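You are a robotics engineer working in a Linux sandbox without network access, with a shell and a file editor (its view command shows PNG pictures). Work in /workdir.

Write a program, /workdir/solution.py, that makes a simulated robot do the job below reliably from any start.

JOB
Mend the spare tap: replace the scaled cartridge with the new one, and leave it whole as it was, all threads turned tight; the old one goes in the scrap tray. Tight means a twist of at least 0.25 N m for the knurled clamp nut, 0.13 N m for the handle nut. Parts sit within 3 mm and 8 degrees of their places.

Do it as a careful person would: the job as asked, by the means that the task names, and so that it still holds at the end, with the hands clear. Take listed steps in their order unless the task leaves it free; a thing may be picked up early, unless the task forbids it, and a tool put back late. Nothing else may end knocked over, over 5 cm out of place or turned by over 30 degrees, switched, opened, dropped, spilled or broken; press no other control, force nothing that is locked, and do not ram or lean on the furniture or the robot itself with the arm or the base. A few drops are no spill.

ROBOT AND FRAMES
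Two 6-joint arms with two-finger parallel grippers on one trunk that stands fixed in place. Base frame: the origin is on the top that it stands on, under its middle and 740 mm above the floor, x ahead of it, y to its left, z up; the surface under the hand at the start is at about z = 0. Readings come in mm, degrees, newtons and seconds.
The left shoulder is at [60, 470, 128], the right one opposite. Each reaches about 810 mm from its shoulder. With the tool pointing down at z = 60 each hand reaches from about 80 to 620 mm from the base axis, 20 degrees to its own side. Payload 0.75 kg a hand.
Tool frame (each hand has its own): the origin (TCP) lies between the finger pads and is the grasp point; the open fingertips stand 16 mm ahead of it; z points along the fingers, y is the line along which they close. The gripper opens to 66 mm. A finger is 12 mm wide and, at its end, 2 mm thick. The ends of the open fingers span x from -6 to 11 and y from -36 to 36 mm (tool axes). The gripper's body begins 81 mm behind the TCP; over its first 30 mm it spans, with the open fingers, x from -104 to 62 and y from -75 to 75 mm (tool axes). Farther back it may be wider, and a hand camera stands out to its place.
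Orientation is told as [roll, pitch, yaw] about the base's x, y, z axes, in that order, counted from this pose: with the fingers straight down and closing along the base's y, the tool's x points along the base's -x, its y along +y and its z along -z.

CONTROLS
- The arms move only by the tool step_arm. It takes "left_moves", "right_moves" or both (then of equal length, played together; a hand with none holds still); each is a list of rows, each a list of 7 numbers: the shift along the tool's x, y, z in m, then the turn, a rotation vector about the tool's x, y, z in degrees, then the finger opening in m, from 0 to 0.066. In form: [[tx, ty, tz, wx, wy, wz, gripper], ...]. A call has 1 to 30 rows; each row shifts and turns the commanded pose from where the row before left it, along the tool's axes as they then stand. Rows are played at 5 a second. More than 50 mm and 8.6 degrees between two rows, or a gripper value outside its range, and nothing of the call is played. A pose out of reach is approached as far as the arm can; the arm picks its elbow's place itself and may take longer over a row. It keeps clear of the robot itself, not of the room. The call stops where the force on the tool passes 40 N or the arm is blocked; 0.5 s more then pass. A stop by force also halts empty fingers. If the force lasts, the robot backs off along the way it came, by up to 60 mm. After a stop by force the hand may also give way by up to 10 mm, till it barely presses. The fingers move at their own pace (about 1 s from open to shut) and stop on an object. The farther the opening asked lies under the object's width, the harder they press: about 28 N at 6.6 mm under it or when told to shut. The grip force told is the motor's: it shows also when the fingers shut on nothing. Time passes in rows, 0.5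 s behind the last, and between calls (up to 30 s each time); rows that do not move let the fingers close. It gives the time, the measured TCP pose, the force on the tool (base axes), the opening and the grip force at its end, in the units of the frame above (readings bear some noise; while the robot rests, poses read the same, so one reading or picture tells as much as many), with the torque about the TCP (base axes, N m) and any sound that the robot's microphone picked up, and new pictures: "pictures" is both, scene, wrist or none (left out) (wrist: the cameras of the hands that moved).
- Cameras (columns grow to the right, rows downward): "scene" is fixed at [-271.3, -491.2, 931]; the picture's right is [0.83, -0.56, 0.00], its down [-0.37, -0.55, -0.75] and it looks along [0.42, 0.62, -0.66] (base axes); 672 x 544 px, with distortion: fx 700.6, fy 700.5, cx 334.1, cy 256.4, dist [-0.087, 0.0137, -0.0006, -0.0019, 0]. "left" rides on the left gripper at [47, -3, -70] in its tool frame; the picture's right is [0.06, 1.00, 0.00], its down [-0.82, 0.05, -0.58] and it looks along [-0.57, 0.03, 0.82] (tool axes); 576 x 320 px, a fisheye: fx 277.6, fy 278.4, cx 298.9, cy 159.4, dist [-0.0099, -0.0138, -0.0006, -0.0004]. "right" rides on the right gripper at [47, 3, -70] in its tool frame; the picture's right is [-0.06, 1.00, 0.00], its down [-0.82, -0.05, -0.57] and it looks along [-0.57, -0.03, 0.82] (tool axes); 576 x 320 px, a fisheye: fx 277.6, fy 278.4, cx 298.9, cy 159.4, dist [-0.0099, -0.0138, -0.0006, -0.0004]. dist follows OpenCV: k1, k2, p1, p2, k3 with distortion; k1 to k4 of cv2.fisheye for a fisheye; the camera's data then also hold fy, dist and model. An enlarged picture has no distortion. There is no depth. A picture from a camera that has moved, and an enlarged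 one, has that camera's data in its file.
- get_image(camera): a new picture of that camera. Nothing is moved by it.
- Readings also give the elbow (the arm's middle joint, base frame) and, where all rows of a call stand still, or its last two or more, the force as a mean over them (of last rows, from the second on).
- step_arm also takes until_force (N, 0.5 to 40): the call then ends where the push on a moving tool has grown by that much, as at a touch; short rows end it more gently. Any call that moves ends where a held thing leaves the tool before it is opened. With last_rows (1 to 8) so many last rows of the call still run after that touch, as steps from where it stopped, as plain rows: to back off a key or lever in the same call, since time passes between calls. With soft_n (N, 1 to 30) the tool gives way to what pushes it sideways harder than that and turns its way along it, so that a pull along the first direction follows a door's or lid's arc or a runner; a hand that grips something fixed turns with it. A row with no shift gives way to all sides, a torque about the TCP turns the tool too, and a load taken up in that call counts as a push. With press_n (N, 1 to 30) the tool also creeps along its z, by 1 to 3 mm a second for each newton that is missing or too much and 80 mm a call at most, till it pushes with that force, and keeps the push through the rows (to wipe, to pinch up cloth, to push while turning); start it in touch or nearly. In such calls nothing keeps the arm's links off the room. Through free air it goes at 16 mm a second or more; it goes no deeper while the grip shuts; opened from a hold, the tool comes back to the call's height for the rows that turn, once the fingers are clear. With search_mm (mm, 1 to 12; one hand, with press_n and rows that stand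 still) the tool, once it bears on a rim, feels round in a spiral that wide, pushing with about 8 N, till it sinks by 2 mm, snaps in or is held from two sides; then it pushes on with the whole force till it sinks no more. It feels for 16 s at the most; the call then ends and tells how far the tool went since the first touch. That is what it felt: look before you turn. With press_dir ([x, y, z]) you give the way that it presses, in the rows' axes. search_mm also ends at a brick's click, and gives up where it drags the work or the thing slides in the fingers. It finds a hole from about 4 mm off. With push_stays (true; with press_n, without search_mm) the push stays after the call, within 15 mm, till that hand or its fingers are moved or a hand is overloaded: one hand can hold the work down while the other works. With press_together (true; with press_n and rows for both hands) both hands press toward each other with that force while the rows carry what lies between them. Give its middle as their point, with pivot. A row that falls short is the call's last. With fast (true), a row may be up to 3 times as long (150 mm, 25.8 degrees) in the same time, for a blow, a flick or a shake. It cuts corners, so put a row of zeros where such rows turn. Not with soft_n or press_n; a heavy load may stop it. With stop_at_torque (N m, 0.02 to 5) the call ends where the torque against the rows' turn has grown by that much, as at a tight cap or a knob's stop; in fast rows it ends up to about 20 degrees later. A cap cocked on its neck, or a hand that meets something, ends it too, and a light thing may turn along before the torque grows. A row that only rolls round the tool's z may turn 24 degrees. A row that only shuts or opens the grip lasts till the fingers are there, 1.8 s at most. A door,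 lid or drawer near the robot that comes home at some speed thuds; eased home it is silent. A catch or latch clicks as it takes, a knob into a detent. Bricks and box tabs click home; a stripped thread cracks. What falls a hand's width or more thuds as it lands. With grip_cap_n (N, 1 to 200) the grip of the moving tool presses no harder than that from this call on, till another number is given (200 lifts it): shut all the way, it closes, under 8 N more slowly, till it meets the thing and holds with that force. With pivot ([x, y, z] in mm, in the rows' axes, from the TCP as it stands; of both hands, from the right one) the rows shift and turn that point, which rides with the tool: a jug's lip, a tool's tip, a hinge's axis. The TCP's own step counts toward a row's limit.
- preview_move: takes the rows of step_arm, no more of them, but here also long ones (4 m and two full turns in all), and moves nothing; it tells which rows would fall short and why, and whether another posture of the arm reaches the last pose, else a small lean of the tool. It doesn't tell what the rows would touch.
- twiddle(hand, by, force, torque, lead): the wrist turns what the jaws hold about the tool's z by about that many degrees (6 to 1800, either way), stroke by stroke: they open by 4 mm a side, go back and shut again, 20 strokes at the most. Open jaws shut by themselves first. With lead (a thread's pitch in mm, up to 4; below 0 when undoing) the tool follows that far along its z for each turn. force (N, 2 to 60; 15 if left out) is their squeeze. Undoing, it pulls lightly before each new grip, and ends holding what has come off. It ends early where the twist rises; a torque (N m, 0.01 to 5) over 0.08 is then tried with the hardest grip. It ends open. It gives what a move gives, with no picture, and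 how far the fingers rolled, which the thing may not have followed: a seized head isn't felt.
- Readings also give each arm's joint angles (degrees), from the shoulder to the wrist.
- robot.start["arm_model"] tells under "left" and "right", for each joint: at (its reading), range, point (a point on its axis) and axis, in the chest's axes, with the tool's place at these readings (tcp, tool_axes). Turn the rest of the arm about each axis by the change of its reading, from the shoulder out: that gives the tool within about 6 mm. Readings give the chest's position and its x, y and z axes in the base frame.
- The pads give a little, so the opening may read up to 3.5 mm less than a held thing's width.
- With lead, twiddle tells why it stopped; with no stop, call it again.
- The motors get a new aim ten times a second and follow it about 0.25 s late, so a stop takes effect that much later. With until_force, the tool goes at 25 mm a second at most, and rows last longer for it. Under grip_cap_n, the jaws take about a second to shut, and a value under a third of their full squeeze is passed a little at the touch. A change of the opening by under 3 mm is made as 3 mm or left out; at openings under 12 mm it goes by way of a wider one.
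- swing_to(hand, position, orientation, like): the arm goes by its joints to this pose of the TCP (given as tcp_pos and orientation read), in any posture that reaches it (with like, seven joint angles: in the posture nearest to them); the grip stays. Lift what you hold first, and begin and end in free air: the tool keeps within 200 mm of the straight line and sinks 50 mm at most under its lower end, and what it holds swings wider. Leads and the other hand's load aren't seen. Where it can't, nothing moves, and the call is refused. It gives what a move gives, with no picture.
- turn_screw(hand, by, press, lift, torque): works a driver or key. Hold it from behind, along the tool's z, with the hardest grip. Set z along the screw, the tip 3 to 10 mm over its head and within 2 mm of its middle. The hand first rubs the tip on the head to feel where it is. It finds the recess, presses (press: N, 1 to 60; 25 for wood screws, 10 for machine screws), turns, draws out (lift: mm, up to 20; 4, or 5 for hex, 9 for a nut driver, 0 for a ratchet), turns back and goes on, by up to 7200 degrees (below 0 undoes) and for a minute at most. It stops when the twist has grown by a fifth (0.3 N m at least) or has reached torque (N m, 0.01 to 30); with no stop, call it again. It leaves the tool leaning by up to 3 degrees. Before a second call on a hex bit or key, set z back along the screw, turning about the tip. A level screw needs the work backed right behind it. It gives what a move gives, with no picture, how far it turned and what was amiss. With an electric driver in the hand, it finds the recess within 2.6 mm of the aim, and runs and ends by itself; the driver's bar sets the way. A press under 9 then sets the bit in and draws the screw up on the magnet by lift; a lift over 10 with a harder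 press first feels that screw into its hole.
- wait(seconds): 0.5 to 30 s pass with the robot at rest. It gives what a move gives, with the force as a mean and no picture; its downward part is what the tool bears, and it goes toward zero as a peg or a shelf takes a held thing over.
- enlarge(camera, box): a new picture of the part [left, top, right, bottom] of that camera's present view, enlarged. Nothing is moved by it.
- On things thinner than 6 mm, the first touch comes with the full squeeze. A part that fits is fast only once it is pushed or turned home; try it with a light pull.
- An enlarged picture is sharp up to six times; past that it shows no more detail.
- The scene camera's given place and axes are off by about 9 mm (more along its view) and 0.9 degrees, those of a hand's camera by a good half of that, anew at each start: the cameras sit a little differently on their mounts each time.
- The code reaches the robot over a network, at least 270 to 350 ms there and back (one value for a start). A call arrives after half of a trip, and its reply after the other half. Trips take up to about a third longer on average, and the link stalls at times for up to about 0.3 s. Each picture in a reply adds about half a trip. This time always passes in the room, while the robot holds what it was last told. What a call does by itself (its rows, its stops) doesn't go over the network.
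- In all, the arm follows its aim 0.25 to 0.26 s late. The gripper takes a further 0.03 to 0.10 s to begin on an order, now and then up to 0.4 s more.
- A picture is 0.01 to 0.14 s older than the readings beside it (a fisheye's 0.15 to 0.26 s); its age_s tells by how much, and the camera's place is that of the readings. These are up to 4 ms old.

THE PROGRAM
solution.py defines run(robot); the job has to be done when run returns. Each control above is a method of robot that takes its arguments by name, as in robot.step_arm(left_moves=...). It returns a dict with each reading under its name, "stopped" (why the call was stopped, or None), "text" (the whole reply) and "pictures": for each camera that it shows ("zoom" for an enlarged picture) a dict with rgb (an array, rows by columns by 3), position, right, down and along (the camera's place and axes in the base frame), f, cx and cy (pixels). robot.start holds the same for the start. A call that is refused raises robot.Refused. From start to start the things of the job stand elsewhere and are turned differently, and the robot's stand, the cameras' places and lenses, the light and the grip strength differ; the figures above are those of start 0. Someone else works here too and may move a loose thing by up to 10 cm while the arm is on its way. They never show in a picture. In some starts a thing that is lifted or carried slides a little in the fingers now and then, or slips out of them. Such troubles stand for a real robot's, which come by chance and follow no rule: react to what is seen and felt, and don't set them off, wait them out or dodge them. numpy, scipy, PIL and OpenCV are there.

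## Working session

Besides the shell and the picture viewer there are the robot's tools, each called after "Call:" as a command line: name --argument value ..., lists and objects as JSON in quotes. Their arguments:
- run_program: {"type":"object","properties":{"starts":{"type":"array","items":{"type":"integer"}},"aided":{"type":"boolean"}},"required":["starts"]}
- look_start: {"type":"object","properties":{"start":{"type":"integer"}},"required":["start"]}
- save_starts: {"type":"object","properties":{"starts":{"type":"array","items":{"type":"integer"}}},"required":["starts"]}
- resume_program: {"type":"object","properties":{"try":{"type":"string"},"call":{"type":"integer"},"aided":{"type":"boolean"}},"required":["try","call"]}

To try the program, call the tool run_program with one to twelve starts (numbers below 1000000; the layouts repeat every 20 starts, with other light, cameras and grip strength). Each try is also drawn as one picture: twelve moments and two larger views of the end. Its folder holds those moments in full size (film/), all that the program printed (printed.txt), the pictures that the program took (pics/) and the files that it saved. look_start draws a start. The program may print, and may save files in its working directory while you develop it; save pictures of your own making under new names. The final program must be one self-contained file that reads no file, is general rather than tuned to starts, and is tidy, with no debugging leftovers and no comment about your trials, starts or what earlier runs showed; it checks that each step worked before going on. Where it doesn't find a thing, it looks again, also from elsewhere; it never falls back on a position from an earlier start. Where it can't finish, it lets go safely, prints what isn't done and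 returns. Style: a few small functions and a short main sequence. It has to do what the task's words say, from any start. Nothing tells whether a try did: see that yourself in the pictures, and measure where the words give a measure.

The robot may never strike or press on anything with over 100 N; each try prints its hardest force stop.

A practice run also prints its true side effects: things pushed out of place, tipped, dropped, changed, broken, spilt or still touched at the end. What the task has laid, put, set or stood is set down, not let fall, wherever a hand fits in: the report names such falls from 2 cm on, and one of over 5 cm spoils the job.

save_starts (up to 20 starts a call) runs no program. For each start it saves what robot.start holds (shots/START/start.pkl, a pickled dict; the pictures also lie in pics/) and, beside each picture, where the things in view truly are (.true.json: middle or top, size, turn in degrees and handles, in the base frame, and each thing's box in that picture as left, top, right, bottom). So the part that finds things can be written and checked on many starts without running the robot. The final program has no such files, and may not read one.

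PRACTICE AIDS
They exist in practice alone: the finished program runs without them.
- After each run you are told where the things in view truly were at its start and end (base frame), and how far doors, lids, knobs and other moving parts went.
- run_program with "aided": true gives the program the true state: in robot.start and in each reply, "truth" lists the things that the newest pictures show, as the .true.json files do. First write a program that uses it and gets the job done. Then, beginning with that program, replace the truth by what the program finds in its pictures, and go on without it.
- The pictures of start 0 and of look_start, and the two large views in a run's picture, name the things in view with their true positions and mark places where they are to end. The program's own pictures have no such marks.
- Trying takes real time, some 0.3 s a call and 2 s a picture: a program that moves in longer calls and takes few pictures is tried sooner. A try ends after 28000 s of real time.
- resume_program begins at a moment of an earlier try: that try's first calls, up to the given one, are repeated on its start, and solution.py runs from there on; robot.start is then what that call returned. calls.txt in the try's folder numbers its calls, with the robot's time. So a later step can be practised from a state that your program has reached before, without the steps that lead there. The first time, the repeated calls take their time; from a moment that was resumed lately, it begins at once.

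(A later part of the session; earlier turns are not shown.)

View /workdir/tmp/a.png

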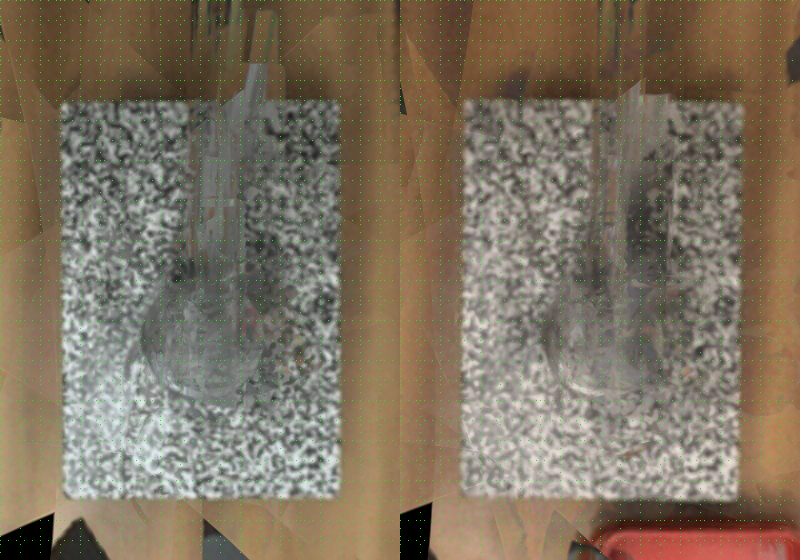

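```bash
cd /workdir; ls dev dev/old; cat dev/c1_geometry.py dev/c2_arm.py
```

```text
dev:
base.py
c1_geometry.py
c2_arm.py
c3_edges.py
c4_slab.py
c5_parts.py
c6_tap.py
dbg.py
e1.py
fits.py
geo.py
mk.sh
off.py
old
out.sh
sfm.py
show.py

dev/old:
c1_geometry.py
c2_arm.py
c3_edges.py
c4_slab.py
c5_cal.py
dbg.py
e1.py
e10.py
e11.py
e12.py
e13.py
e2.py
e3.py
e4.py
e5.py
e6.py
e7.py
e8.py
e9.py
import cv2
import numpy as np
from numpy.linalg import inv, norm
from scipy.optimize import least_squares
from scipy.spatial.transform import Rotation


class Trouble(Exception):
    """A step did not work."""


# ---------------------------------------------------------------- geometry (mm, degrees)

DOWN = np.diag([-1.0, 1.0, -1.0, 1.0])


def frame(x=0.0, y=0.0, z=0.0, rx=0.0, ry=0.0, rz=0.0):
    """The 4 x 4 pose with this shift and this rotation vector."""
    pose = np.eye(4)
    pose[:3, :3] = cv2.Rodrigues(np.radians([rx, ry, rz]))[0]
    pose[:3, 3] = x, y, z
    return pose


def numbers(pose):
    """The shift and the rotation vector of a pose."""
    return np.r_[pose[:3, 3], Rotation.from_matrix(pose[:3, :3]).as_rotvec(degrees=True)]


def difference(pose, other):
    """The shift and the rotation vector that lead from the other pose to this one, in the base's axes."""
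    return np.r_[pose[:3, 3] - other[:3, 3], numbers(pose @ inv(other))[3:]]


def from_axes(axes, origin):
    pose = np.eye(4)
    pose[:3, :3] = Rotation.from_matrix(np.array(axes, float).T).as_matrix()
    pose[:3, 3] = origin
    return pose


def apply(pose, points):
    return np.asarray(points, float) @ pose[:3, :3].T + pose[:3, 3]


def bearing(vector):
    return np.degrees(np.arctan2(vector[1], vector[0]))


def direction(angle):
    return np.array([np.cos(np.radians(angle)), np.sin(np.radians(angle))])


def heading(pose):
    return wrap(bearing(pose[:2, 1]) - 90)


def lean(pose):
    return np.degrees(np.arccos(min(1.0, abs(pose[2, 2]))))


def wrap(angle, period=360.0):
    return (angle + period / 2) % period - period / 2


def hanging(x, y, z, yaw=0.0, pitch=0.0):
    """The tool pose with the fingers down, or pitched toward the bearing yaw, which the hand camera faces."""
    return frame(x, y, z, rz=yaw) @ DOWN @ frame(ry=-pitch)


class View:
    """A picture of the hand camera (a fisheye, or an enlargement without distortion) and the camera's pose."""

    def __init__(self, picture, pose=None, joints=None):
        self.rgb, self.lens, self.joints = picture.get("rgb"), picture, joints
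        self.pose = from_axes([picture[k] for k in ("right", "down", "along")], picture["position"]) if pose is None else pose
        self.focal = np.array([picture["f"], picture.get("fy", picture["f"])])
        self.centre = np.array([picture["cx"], picture["cy"]])

    def project(self, points, pose=None):
        local = apply(inv(self.pose if pose is None else pose), points)
        flat, depth = local[..., :2], local[..., 2:]
        if "dist" in self.lens:
            off = norm(flat, axis=-1, keepdims=True) + 1e-9
            angle = np.arctan2(off, depth)
            flat = flat / off * angle * np.polyval([*self.lens["dist"][::-1], 1], np.minimum(angle, 1.5) ** 2)
        else:
            flat = flat / np.maximum(depth, 1e-3)
        return flat * self.focal + self.centre

    def scale(self, place):
        """Pixels per mm at the origin of a pose."""
        return self.focal[0] / norm(place[:3, 3] - self.pose[:3, 3])

    def sights(self, pixels):
        """The directions of pixels in the camera's own axes."""
        flat = ((np.asarray(pixels, float) - self.centre) / self.focal).reshape(-1, 1, 2)
        if "dist" in self.lens:
            flat = cv2.fisheye.undistortPoints(flat, np.eye(3), np.array(self.lens["dist"], float))
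        return np.c_[flat[:, 0], np.ones(len(flat))]

    def on_level(self, pixels, z):
        return meet_level(self.pose, self.sights(pixels), z)

    def plan(self, corner, size, z, step):
        """The picture as a plan of the level z; rows run along y."""
        x, y = np.meshgrid(corner[0] + step * np.arange(size[0]), corner[1] + step * np.arange(size[1]))
        pixels = self.project(np.dstack([x, y, np.full(x.shape, float(z))])).astype(np.float32)
        return cv2.remap(self.rgb, pixels[..., 0], pixels[..., 1], cv2.INTER_CUBIC)


def meet_level(camera, sights, z):
    rays = sights @ camera[:3, :3].T
    return camera[:3, 3] + rays * ((z - camera[2, 3]) / rays[:, 2:])



# ---------------------------------------------------------------- the arm

JOINTS = [0, 1, 3, 4, 5, 6]
SAG = np.array([0, -0.7, -1.1, 0, 0.55, 0])              # aim minus angle, under the arm's own weight
FRICTION = np.array([0.12, 0.36, 0.3, 0.08, 0.1, 0.15])  # how far a joint trails its aim
OPEN = 66.0
TIPS = 16.0


class Arm:
    """The left arm, steered by its true pose: the readings, corrected by joint offsets that are found on the spot."""

    def __init__(self, robot):
        self.robot = robot
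        model = robot.start["arm_model"]["left"]
        chest = from_axes(robot.start["chest axes"], robot.start["chest position"])
        self.home = np.array(model["at"])[JOINTS]
        self.limits = np.array(model["range"])[JOINTS]
        self.points = apply(chest, np.array(model["point"])[JOINTS])
        self.axes = np.array(model["axis"])[JOINTS] @ chest[:3, :3].T
        self.axes /= norm(self.axes, axis=1, keepdims=True)
        self.tool = chest @ from_axes(model["tool_axes"], model["tcp"])
        self.shoulder = self.points[0, :2]
        self.offsets = np.zeros(6)
        self.opening = OPEN
        self.note(robot.start)
        self.aim = self.joints + SAG
        self.anchor()
        self.lens = {key: value for key, value in robot.start["pictures"]["left"].items() if key != "rgb"}
        self.mount = inv(self.pose) @ View(self.lens).pose

    def forward(self, joints):
        """The tool pose at these joint angles, and its change per degree of each."""
        chain, points, axes = np.eye(4), [], []
        for point, axis, angle in zip(self.points, self.axes, joints - self.home):
            points.append(apply(chain, point))
            axes.append(chain[:3, :3] @ axis)
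            turn = frame(0, 0, 0, *axis * angle)
            turn[:3, 3] = point - turn[:3, :3] @ point
            chain = chain @ turn
        pose = chain @ self.tool
        return pose, np.c_[np.radians(np.cross(axes, pose[:3, 3] - points)), axes].T

    def inverse(self, goal, joints):
        for _ in range(40):
            pose, slopes = self.forward(joints)
            miss = difference(goal, pose)
            if norm(miss) < 0.005:
                return joints
            step = np.linalg.lstsq(slopes, miss, rcond=1e-4)[0]
            joints = joints + step / max(1.0, abs(step).max() / 25)
        raise Trouble("a pose is out of reach")

    def solve(self, goal):
        """The joint readings at which the tool truly has this pose."""
        waist = -self.outward(goal)
        joints = self.inverse(goal, np.array([waist, 0, 100, 0, 80, waist + heading(goal)])) - self.offsets
        joints[5] = wrap(joints[5])
        if (joints < self.limits[:, 0] + 3).any() or (joints > self.limits[:, 1] - 3).any() or joints[2] < 22:
            raise Trouble("a pose is beyond a joint's range")
        return joints

    def reaches(self, goal):
        try:
            self.solve(goal)
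        except Trouble:
            return False
        return True

    def outward(self, pose):
        """The bearing of a place from the shoulder."""
        return bearing(pose[:2, 3] - self.shoulder)

    def note(self, reply):
        read = frame(*reply["left_tcp_pos"])
        read[:3, :3] = Rotation.from_euler("xyz", reply["left_orientation"], degrees=True).as_matrix()
        self.joints = self.inverse(read @ DOWN, np.array(reply["left_joint angles"], float)[JOINTS])
        self.width = float(reply["left_grip_width"])
        self.force, self.moment = np.array(reply["left_contact_force"]), np.array(reply["left_moment"])
        self.reply = reply

    def pose_at(self, joints):
        return self.forward(joints + self.offsets)[0]

    @property
    def pose(self):
        return self.pose_at(self.joints)

    @property
    def planned(self):
        return self.pose_at(self.plan)

    def anchor(self):
        """Plans the next way from where the arm has truly got to."""
        self.plan = self.joints
        self.aim = self.joints + SAG + np.clip(self.aim - self.joints - SAG, -FRICTION, FRICTION)

    def play(self, aims, rest=1, **options):
        """Runs through these joint aims, a row for each, and rests; tells whether nothing stopped it."""
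        rows = []
        for aim in aims:
            step = numbers(inv(self.forward(self.aim)[0]) @ self.forward(aim)[0])
            rows.append([*(step[:3] / 1000).tolist(), *step[3:].tolist(), self.opening / 1000])
            self.aim = aim
        rows += [[0, 0, 0, 0, 0, 0, self.opening / 1000]] * rest
        for first in range(0, len(rows), 30):
            self.note(self.robot.step_arm(left_moves=rows[first:first + 30], **options))
            if self.reply["stopped"]:
                self.aim = self.joints + SAG
                self.anchor()
                return False
        return True

    def line(self, goal, pace):
        """Joint angles along the straight way to a pose, at most pace mm apart."""
        start, turn = self.planned, self.solve(goal) - self.plan
        swing = abs(turn[5] - turn[0]) + abs(turn[3]) + abs(turn[1] + turn[2] + turn[4])
        count = int(max(norm(goal[:3, 3] - start[:3, 3]) / pace, swing / 6.5)) + 1
        way = []
        for share in np.arange(1, count + 1) / count:
            joints = self.plan + share * turn + self.offsets
            pose = self.forward(joints)[0]
            pose[:3, 3] = start[:3, 3] + share * (goal[:3, 3] - start[:3, 3])
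            way.append(self.inverse(pose, joints) - self.offsets)
        return way

    def glide(self, goal, pace=30.0, rest=1):
        """Carries the plan on to a pose, with each joint's aim led by its friction."""
        lead, last, aims = self.aim - self.plan - SAG, self.plan, []
        for self.plan in self.line(goal, pace):
            moving = abs(self.plan - last) > 0.04
            lead = np.where(moving, FRICTION * np.sign(self.plan - last), lead)
            last = np.where(moving, self.plan, last)
            aims.append(self.plan + SAG + lead)
        if not self.play(aims, rest):
            raise Trouble(f"the arm was stopped ({self.reply['stopped']})")

    def move(self, goal, pace=30.0, rest=1):
        """Goes straight to a pose through free air."""
        self.anchor()
        self.glide(goal, pace, rest)

    def travel(self, goal, height, pace=30.0):
        """Goes up to a height, across, and down to a pose."""
        if self.pose[2, 3] < height - 5:
            self.move(self.within_reach(frame(z=height - self.pose[2, 3]) @ self.pose), pace / 2)
        if goal[2, 3] < height - 5:
            self.move(self.within_reach(frame(z=height - goal[2, 3]) @ goal), pace)
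        self.move(goal, pace, rest=2)

    def within_reach(self, pose):
        """The pose, drawn toward the shoulder as far as it takes."""
        for back in range(0, 200, 10):
            nearer = frame(*-back * direction(self.outward(pose))) @ pose
            if self.reaches(nearer):
                return nearer
        raise Trouble("a pose is out of reach")

    def settle(self, goal, point, within=0.35, pace=12.0):
        """Goes to a pose, then shakes the sticking wrist loose till a point of the tool stands right over its goal."""
        self.move(goal, pace)
        for attempt in range(30):
            miss = difference(self.pose @ point, goal @ point)
            if abs(miss[2]) > 1.0 + attempt / 30 or norm(miss[:2]) > 2.5 or norm(miss[3:5]) > 0.7 or abs(miss[5]) > 0.8:
                self.move(goal, pace)
            elif norm(miss[:2]) > within * (1 + attempt / 20):
                self.kick(-miss[:2], point, 0.6)
            else:
                break
        self.anchor()
        return norm(miss[:2]), attempt

    def kick(self, shift, point, share=1.0):
        """Shifts a point of the tool sideways by the two wrist joints, with a jerk that breaks their friction."""
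        here = self.pose @ point
        slopes = np.array([difference(self.pose_at(self.joints + step) @ point, here)[:2] for step in np.eye(6)[3:5]]).T
        step = np.r_[0, 0, 0, np.linalg.solve(slopes, shift), 0]
        step[abs(step) < 0.06] = 0
        self.plan = self.plan + share * step
        self.play([self.aim + share * step + 0.4 * np.sign(step), self.aim + share * step], rest=0)

    def roll(self, angle, rise=0.0, pace=20.0, **options):
        """Turns the last joint alone, anticlockwise from above, while the tool follows a thread."""
        count = int(abs(angle) / pace) + 1
        row = [0, 0, -rise / count / 1000, 0, 0, -angle / count, self.opening / 1000]
        self.note(self.robot.step_arm(left_moves=[row] * count + [[0] * 6 + row[6:]], **options))
        change = np.linalg.solve(self.forward(self.joints)[1], [0, 0, rise, 0, 0, 0]) + [0, 0, 0, 0, 0, angle]
        self.plan, self.aim = self.plan + change, self.aim + change
        if self.reply["stopped"]:
            self.aim = self.joints + SAG
            self.anchor()
        return not self.reply["stopped"]

    def grip(self, opening):
        self.opening = float(np.clip(opening, 0, OPEN))
        self.play([], rest=2)

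    def look(self):
        picture = self.robot.get_image(camera="left")["pictures"]["left"]
        return View(picture, self.pose @ self.mount, self.joints)

    def zoom(self, box):
        picture = self.robot.enlarge(camera="left", box=[int(round(edge)) for edge in box])["pictures"]["zoom"]
        return View(picture, self.pose @ self.mount, self.joints)

    def zoom_on(self, points, margin=14):
        """An enlarged picture of these points."""
        pixels = View(self.lens, self.pose @ self.mount).project(points.reshape(-1, 3))
        half = np.clip(np.ptp(pixels, axis=0).max() / 2 + margin, 48, 159)
        middle = np.clip((pixels.min(axis=0) + pixels.max(axis=0)) / 2, half, [576 - half, 320 - half])
        return self.zoom([*middle - half, *middle + half])
```

```bash
cd /workdir; cat dev/c3_edges.py dev/c4_slab.py
```

```text
# ---------------------------------------------------------------- fitting outlines to pictures

def polyline(corners, spacing=0.7):
    """Short pieces (first point, second point) along a chain of corners."""
    pieces = []
    for a, b in zip(np.array(corners, float)[:-1], np.array(corners, float)[1:]):
        count = int(norm(b - a) / spacing) + 1
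        points = a + (b - a) * (np.arange(count)[:, None] + 0.5) / count
        pieces.append(np.stack([points, points + (b - a) / norm(b - a) * 0.05], axis=1))
    return np.concatenate(pieces)


def circle(radius, z):
    angles = np.linspace(0, 2 * np.pi, int(5 * radius) + 10, endpoint=False)[:, None] + [0, 0.002]
    return np.dstack([radius * np.cos(angles), radius * np.sin(angles), np.full(angles.shape, float(z))])


def sample(image, pixels):
    pixels = pixels.astype(np.float32)
    return cv2.remap(image, pixels[..., 0], pixels[..., 1], cv2.INTER_LINEAR, borderMode=cv2.BORDER_REPLICATE)


def across(view, pieces):
    """Where pieces of an outline lie in a picture, their normals there, and which of them are in it."""
    ends = view.project(pieces)
    pixels, along = ends[..., 0, :], ends[..., 1, :] - ends[..., 0, :]
    normals = along[..., ::-1] * [1, -1] / (norm(along, axis=-1, keepdims=True) + 1e-9)
    return pixels, normals, ((pixels > 3) & (pixels < np.array(view.rgb.shape[1::-1]) - 4)).all(axis=-1)


def tones(view):
    if not hasattr(view, "tones"):
        view.tones = cv2.GaussianBlur(np.log(view.rgb.astype(np.float32) + 12), (0, 0), 1.0)
    return view.tones


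def nearest_edges(view, pieces, reach):
    """For each piece, the strongest edge within reach pixels: its place, its normal and a weight from 0 to 1."""
    pixels, normals, inside = across(view, pieces)
    steps = np.arange(-reach - 1, reach + 1.1, 0.5)
    line = pixels[:, None] + steps[:, None] * normals[:, None]
    side = normals[:, None, ::-1] * [1, -1]
    profile = sum(sample(tones(view), line + shift * side) for shift in (-1.5, 0, 1.5)) / 3
    slope = norm(profile[:, 2:] - profile[:, :-2], axis=2)
    left, mid, right = slope[:, :-2], slope[:, 1:-1], slope[:, 2:]
    peak = (mid >= left) & (mid > right)
    best = (np.minimum(mid, 0.15) * peak * np.exp(-0.5 * (steps[2:-2] / (0.7 * reach)) ** 2)).argmax(axis=1)
    left, mid, right, peak = (a[np.arange(len(best)), best] for a in (left, mid, right, peak))
    shift = steps[2:-2][best] + np.clip(0.25 * (right - left) / (2 * mid - left - right + 1e-9), -0.5, 0.5)
    return pixels + shift[:, None] * normals, normals, inside * peak * np.clip((mid - 0.012) / 0.05, 0, 1)


def fit_edges(views, outlines, about, guess, spread):
    """Moves each view's outline, given in the frame about, onto edges; gives the six numbers and the share on edges."""
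    guess = found = np.array(guess, float)
    prior = np.diag(np.array(spread, float) ** -2)

    def misses(values):
        return np.concatenate([((view.project(apply(about @ frame(*values), outline[:, 0])) - pixels) * normals).sum(axis=1)
                               for view, outline, (pixels, normals, _) in zip(views, outlines, edges)])
    for reach in np.geomspace(np.clip(1.6 * views[0].scale(about), 3, 12), 2.5, 4).round():
        edges = [nearest_edges(view, apply(about @ frame(*found), outline), reach) for view, outline in zip(views, outlines)]
        weights = np.concatenate([edge[2] for edge in edges])
        for _ in range(4):
            miss = misses(found)
            slopes = np.array([(misses(found + step) - miss) / 0.02 for step in 0.02 * np.eye(6)]).T
            trust = weights / (1 + (miss / (0.3 * reach)) ** 2) ** 2 / 8
            found = found - np.linalg.solve(slopes.T @ (trust[:, None] * slopes) + prior,
                                            slopes.T @ (trust * miss) + prior @ (found - guess))
    return found, np.mean(weights * (abs(misses(found)) < 1.2))


def best_guesses(views, outlines, about, spans, count):
    """Tries a grid of six numbers within spans; gives the few, well apart, whose outlines run best along edges."""
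    step = max(1.0, 2.2 / views[0].scale(about))
    steps = step * np.r_[1, 1, 1, [np.degrees(1 / norm(outlines[0], axis=2).max())] * 3]
    ranges = [np.arange(-(span // size), span // size + 1) * size for span, size in zip(spans, steps)]
    grid = np.stack(np.meshgrid(*ranges), axis=-1).reshape(-1, 6)
    scores = np.zeros(len(grid))
    for view, outline in zip(views, outlines):
        gx, gy = cv2.Sobel(tones(view), -1, 1, 0) / 8, cv2.Sobel(tones(view), -1, 0, 1) / 8
        xx, yy, xy = (gx * gx).sum(axis=2), (gy * gy).sum(axis=2), (gx * gy).sum(axis=2)
        field = np.dstack([xx - yy, 2 * xy]) / (xx + yy + 0.015 ** 2)[..., None]
        field = cv2.GaussianBlur(field, (0, 0), 0.3 * step * view.scale(about))
        outline = outline[::len(outline) // 120 + 1]
        for chunk in np.array_split(np.arange(len(grid)), len(grid) // 2000 + 1):
            turns = Rotation.from_rotvec(grid[chunk, 3:], degrees=True).as_matrix()
            pieces = np.einsum("gij,pej->gpei", turns, outline) + grid[chunk, None, None, :3]
            pixels, normals, inside = across(view, apply(about, pieces))
            along = sample(field, pixels) * np.dstack([normals[..., 0] ** 2 - normals[..., 1] ** 2, 2 * normals.prod(axis=2)])
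            scores[chunk] += (along.sum(axis=2) * inside).mean(axis=1)
    best = []
    while len(best) < count and scores.max() > -np.inf:
        best.append(grid[scores.argmax()])
        scores[(abs(grid - best[-1]) < 2.5 * steps).all(axis=1)] = -np.inf
    return best


def fit_outline(views, outline, guess, about, spans, spread, count=4):
    """The pose near guess at which outline(eye) fits the views best, and its share on edges.

    The search reaches as far as spans along and round the axes of the frame about; spread tells how free each is.
    """
    outlines = [apply(inv(about) @ guess, outline(apply(inv(guess), view.pose[:3, 3]))) for view in views]
    fits = [fit_edges(views, outlines, about, start, spread) for start in best_guesses(views, outlines, about, spans, count)]
    found, share = max(fits, key=lambda fit: fit[1])
    return about @ frame(*found) @ inv(about) @ guess, share


class Shape:
    """A turned shape: barrels (radius, foot, top), further rims (radius, z), and the lines of a key that points to +y."""

    def __init__(self, barrels, rims, key=()):
        self.barrels, self.rims, self.key = barrels, rims, key
        self.radius, self.height = barrels[0][0], max(z for _, z in rims)

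    def seen(self, pieces, eye):
        points = pieces[:, 0]
        hidden = np.zeros(len(points), bool)
        for radius, foot, top in self.barrels:
            for z in np.linspace(foot, top, 12):
                sight = points[:, :2] + (eye[:2] - points[:, :2]) * (z - points[:, 2:]) / (eye[2] - points[:, 2:])
                hidden |= (z > points[:, 2] + 0.2) & (norm(sight, axis=1) < radius - 0.15)
        return pieces[~hidden]

    def round(self, eye):
        """The round part of the outline, as seen from the point eye."""
        pieces = [circle(*rim) for rim in self.rims]
        for radius, foot, top in self.barrels:
            pieces += [circle(radius, foot), circle(radius, top)]
            if norm(eye[:2]) > 1.5 * radius:
                for side in (-1, 1):
                    x, y = radius * direction(bearing(eye) + side * np.degrees(np.arccos(radius / norm(eye[:2]))))
                    pieces.append(polyline([(x, y, foot), (x, y, top)], 1.3))
        return self.seen(np.concatenate(pieces), eye)

    def keyed(self, _):
        return np.concatenate([polyline(chain) for chain in self.key])

    def whole(self, eye):
        return np.concatenate([self.round(eye), self.seen(self.keyed(eye), eye)]) if self.key else self.round(eye)

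    def fit(self, views, guess, about, spans, spread):
        """Fits the round outline first, then turns the key into place; gives the pose and the share on edges."""
        pose, share = fit_outline(views, self.round, guess, about, [*spans[:5], 0], [*spread[:5], 0.01])
        if self.key:
            axis = pose @ frame(z=self.barrels[0][2])
            pose, _ = fit_outline(views, self.keyed, pose, axis, [0] * 5 + [spans[5]], [0.01] * 5 + [10])
            pose, share = fit_outline(views, self.whole, pose, pose @ inv(guess) @ about, [0] * 6, spread)
        return pose, share

# ---------------------------------------------------------------- the granite slab as a calibration target

SLAB_TOP = 33.0
PLAN_STEP, PLAN_SIZE, PATCH = 0.5, 600, 14


class Slab:
    """The speckles of the tap's slab: they calibrate the arm and tell where the hand camera is."""

    def __init__(self, middle):
        self.corner = np.array(middle[:2]) - PLAN_STEP * PLAN_SIZE / 2
        self.height = SLAB_TOP
        self.patches = {}

    def grain(self, view):
        """A plan of the slab's level with even contrast, and where it shows speckles."""
        plan = view.plan(self.corner, (PLAN_SIZE, PLAN_SIZE), self.height, PLAN_STEP)
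        grey = np.log(cv2.cvtColor(plan, cv2.COLOR_RGB2GRAY).astype(np.float32) + 15)
        detail = cv2.GaussianBlur(grey, (0, 0), 1) - cv2.GaussianBlur(grey, (0, 0), 5)
        busy = cv2.blur((abs(detail) > 0.035).astype(np.float32), (2 * PATCH + 1,) * 2)
        whole = cv2.erode(plan.max(axis=2), np.ones((2 * PATCH + 9,) * 2)) > 0
        return detail / np.sqrt(cv2.GaussianBlur(detail ** 2, (0, 0), 8) + 1e-3), (busy > 0.55) & whole

    def middle(self, view):
        """The middle of the largest speckled patch in a view, or None."""
        count, _, stats, centres = cv2.connectedComponentsWithStats(self.grain(view)[1].astype(np.uint8))
        if count > 1 and stats[1:, 4].max() * PLAN_STEP ** 2 > 3000:
            return self.points(centres[1 + stats[1:, 4].argmax()])[0, :2]

    def cut(self, view, spacing):
        grain, speckled = self.grain(view)
        spots = range(60, PLAN_SIZE - 60, spacing)
        return {(x, y): grain[y - PATCH:y + PATCH + 1, x - PATCH:x + PATCH + 1] for x in spots for y in spots if speckled[y, x]}

    def points(self, cells):
        cells = np.array(cells, float).reshape(-1, 2)
        return np.c_[self.corner + PLAN_STEP * cells, np.full(len(cells), self.height)]

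    @staticmethod
    def match(patches, grain, reach):
        """The cells of the patches that are found in a plan, where they are found, and how well."""
        cells, places, scores = [], [], []
        for (x, y), patch in patches.items():
            half = PATCH + reach
            score = cv2.matchTemplate(grain[y - half:y + half + 1, x - half:x + half + 1], patch, cv2.TM_CCOEFF_NORMED)
            row, column = np.unravel_index(score.argmax(), score.shape)
            if score[row, column] > 0.72 and 0 < min(row, column) and max(row, column) < 2 * reach:
                peaks = score[row, column - 1:column + 2], score[row - 1:row + 2, column]
                fine = [(c - a) / (4 * b - 2 * a - 2 * c + 1e-9) for a, b, c in peaks]
                cells.append((x, y))
                places.append((x + column - reach + fine[0], y + row - reach + fine[1]))
                scores.append(score[row, column])
        return cells, places, scores

    def pairs(self, views, reach, spacing):
        grains = [self.grain(view)[0] for view in views]
        for i, view in enumerate(views):
            patches = self.cut(view, spacing)
            for k in range(i + 1, len(views)):
                cells, places, _ = self.match(patches, grains[k], reach)
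                if len(cells) >= 8:
                    yield (i, view.sights(view.project(self.points(cells))),
                           k, views[k].sights(views[k].project(self.points(places))))

    def calibrate(self, arm, views):
        """Finds the joint offsets and the camera mount with which all views show the speckles in the same places."""
        mount, spread = arm.mount, np.r_[0.3, 0.3, 6, 6, 6, 3, 3, 0.7, 0.7, 5, np.tile([0.25] * 3 + [0.06] * 3, len(views))]
        found = np.zeros(len(spread))

        def cameras(values):
            arm.offsets = np.r_[0, values[:5]]
            arm.mount = frame(*values[5:7], 0, *values[7:9]) @ mount
            self.height = SLAB_TOP + values[9]
            return [arm.pose_at(view.joints) @ arm.mount @ frame(*play) for view, play in zip(views, values[10:].reshape(-1, 6))]

        def misses(values):
            poses = cameras(values)
            return np.concatenate([(meet_level(poses[i], a, self.height) - meet_level(poses[k], b, self.height))[:, :2]
                                   for i, a, k, b in pairs])
        for reach, spacing, scales in ((44, 28, (10, 3, 1, 0.5)), (8, 14, (0.5, 0.2, 0.1))):
            pairs = list(self.pairs(views, reach, spacing))
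            if len(pairs) < len(views):
                raise Trouble("too few views show the tap's slab")
            for scale in scales:
                miss = misses(found)
                trust = np.repeat(1 / (1 + (norm(miss, axis=1) / scale) ** 2) ** 2, 2) / max(scale, 0.2) ** 2
                slopes = np.array([(misses(found + step) - miss).ravel() / 0.01 for step in 0.01 * np.eye(len(found))]).T
                found = found - np.linalg.solve(slopes.T @ (trust[:, None] * slopes) + np.diag(spread ** -2.0),
                                                slopes.T @ (trust * miss.ravel()) + found / spread ** 2)
            for view, pose in zip(views, cameras(found)):
                view.pose = pose
        self.found, self.miss = found, misses(found)
        if np.median(norm(self.miss, axis=1)) > 0.25:
            raise Trouble("the arm could not be calibrated")
        self.keep(views)

    def keep(self, views):
        """Keeps, for each cell, the patch that the other views confirm best."""
        grains, best = [self.grain(view)[0] for view in views], {}
        for i, view in enumerate(views):
            patches, support = self.cut(view, 12), {}
            for grain in grains[:i] + grains[i + 1:]:
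                for cell, _, score in zip(*self.match(patches, grain, 2)):
                    support[cell] = support.get(cell, 0) + (score - 0.7) ** 2
            for cell, score in support.items():
                if score > best.get(cell, 0.03):
                    best[cell], self.patches[cell] = score, patches[cell]

    def locate(self, picture, guess):
        """The pose of a picture's camera as the speckles tell it, or None."""
        view = View(picture, guess)
        for reach in (24, 4):
            cells, places, _ = self.match(self.patches, self.grain(view)[0], reach)
            if len(cells) < 25:
                return None
            points, pixels, guess = self.points(cells), view.project(self.points(places)), view.pose
            fit = least_squares(lambda step: (view.project(points, guess @ frame(*step)) - pixels).ravel(),
                                np.zeros(6), loss="soft_l1", f_scale=0.1)
            view.pose = guess @ frame(*fit.x)
        self.count = len(cells)
        return view.pose if np.median(abs(fit.fun)) < 0.3 else None
```

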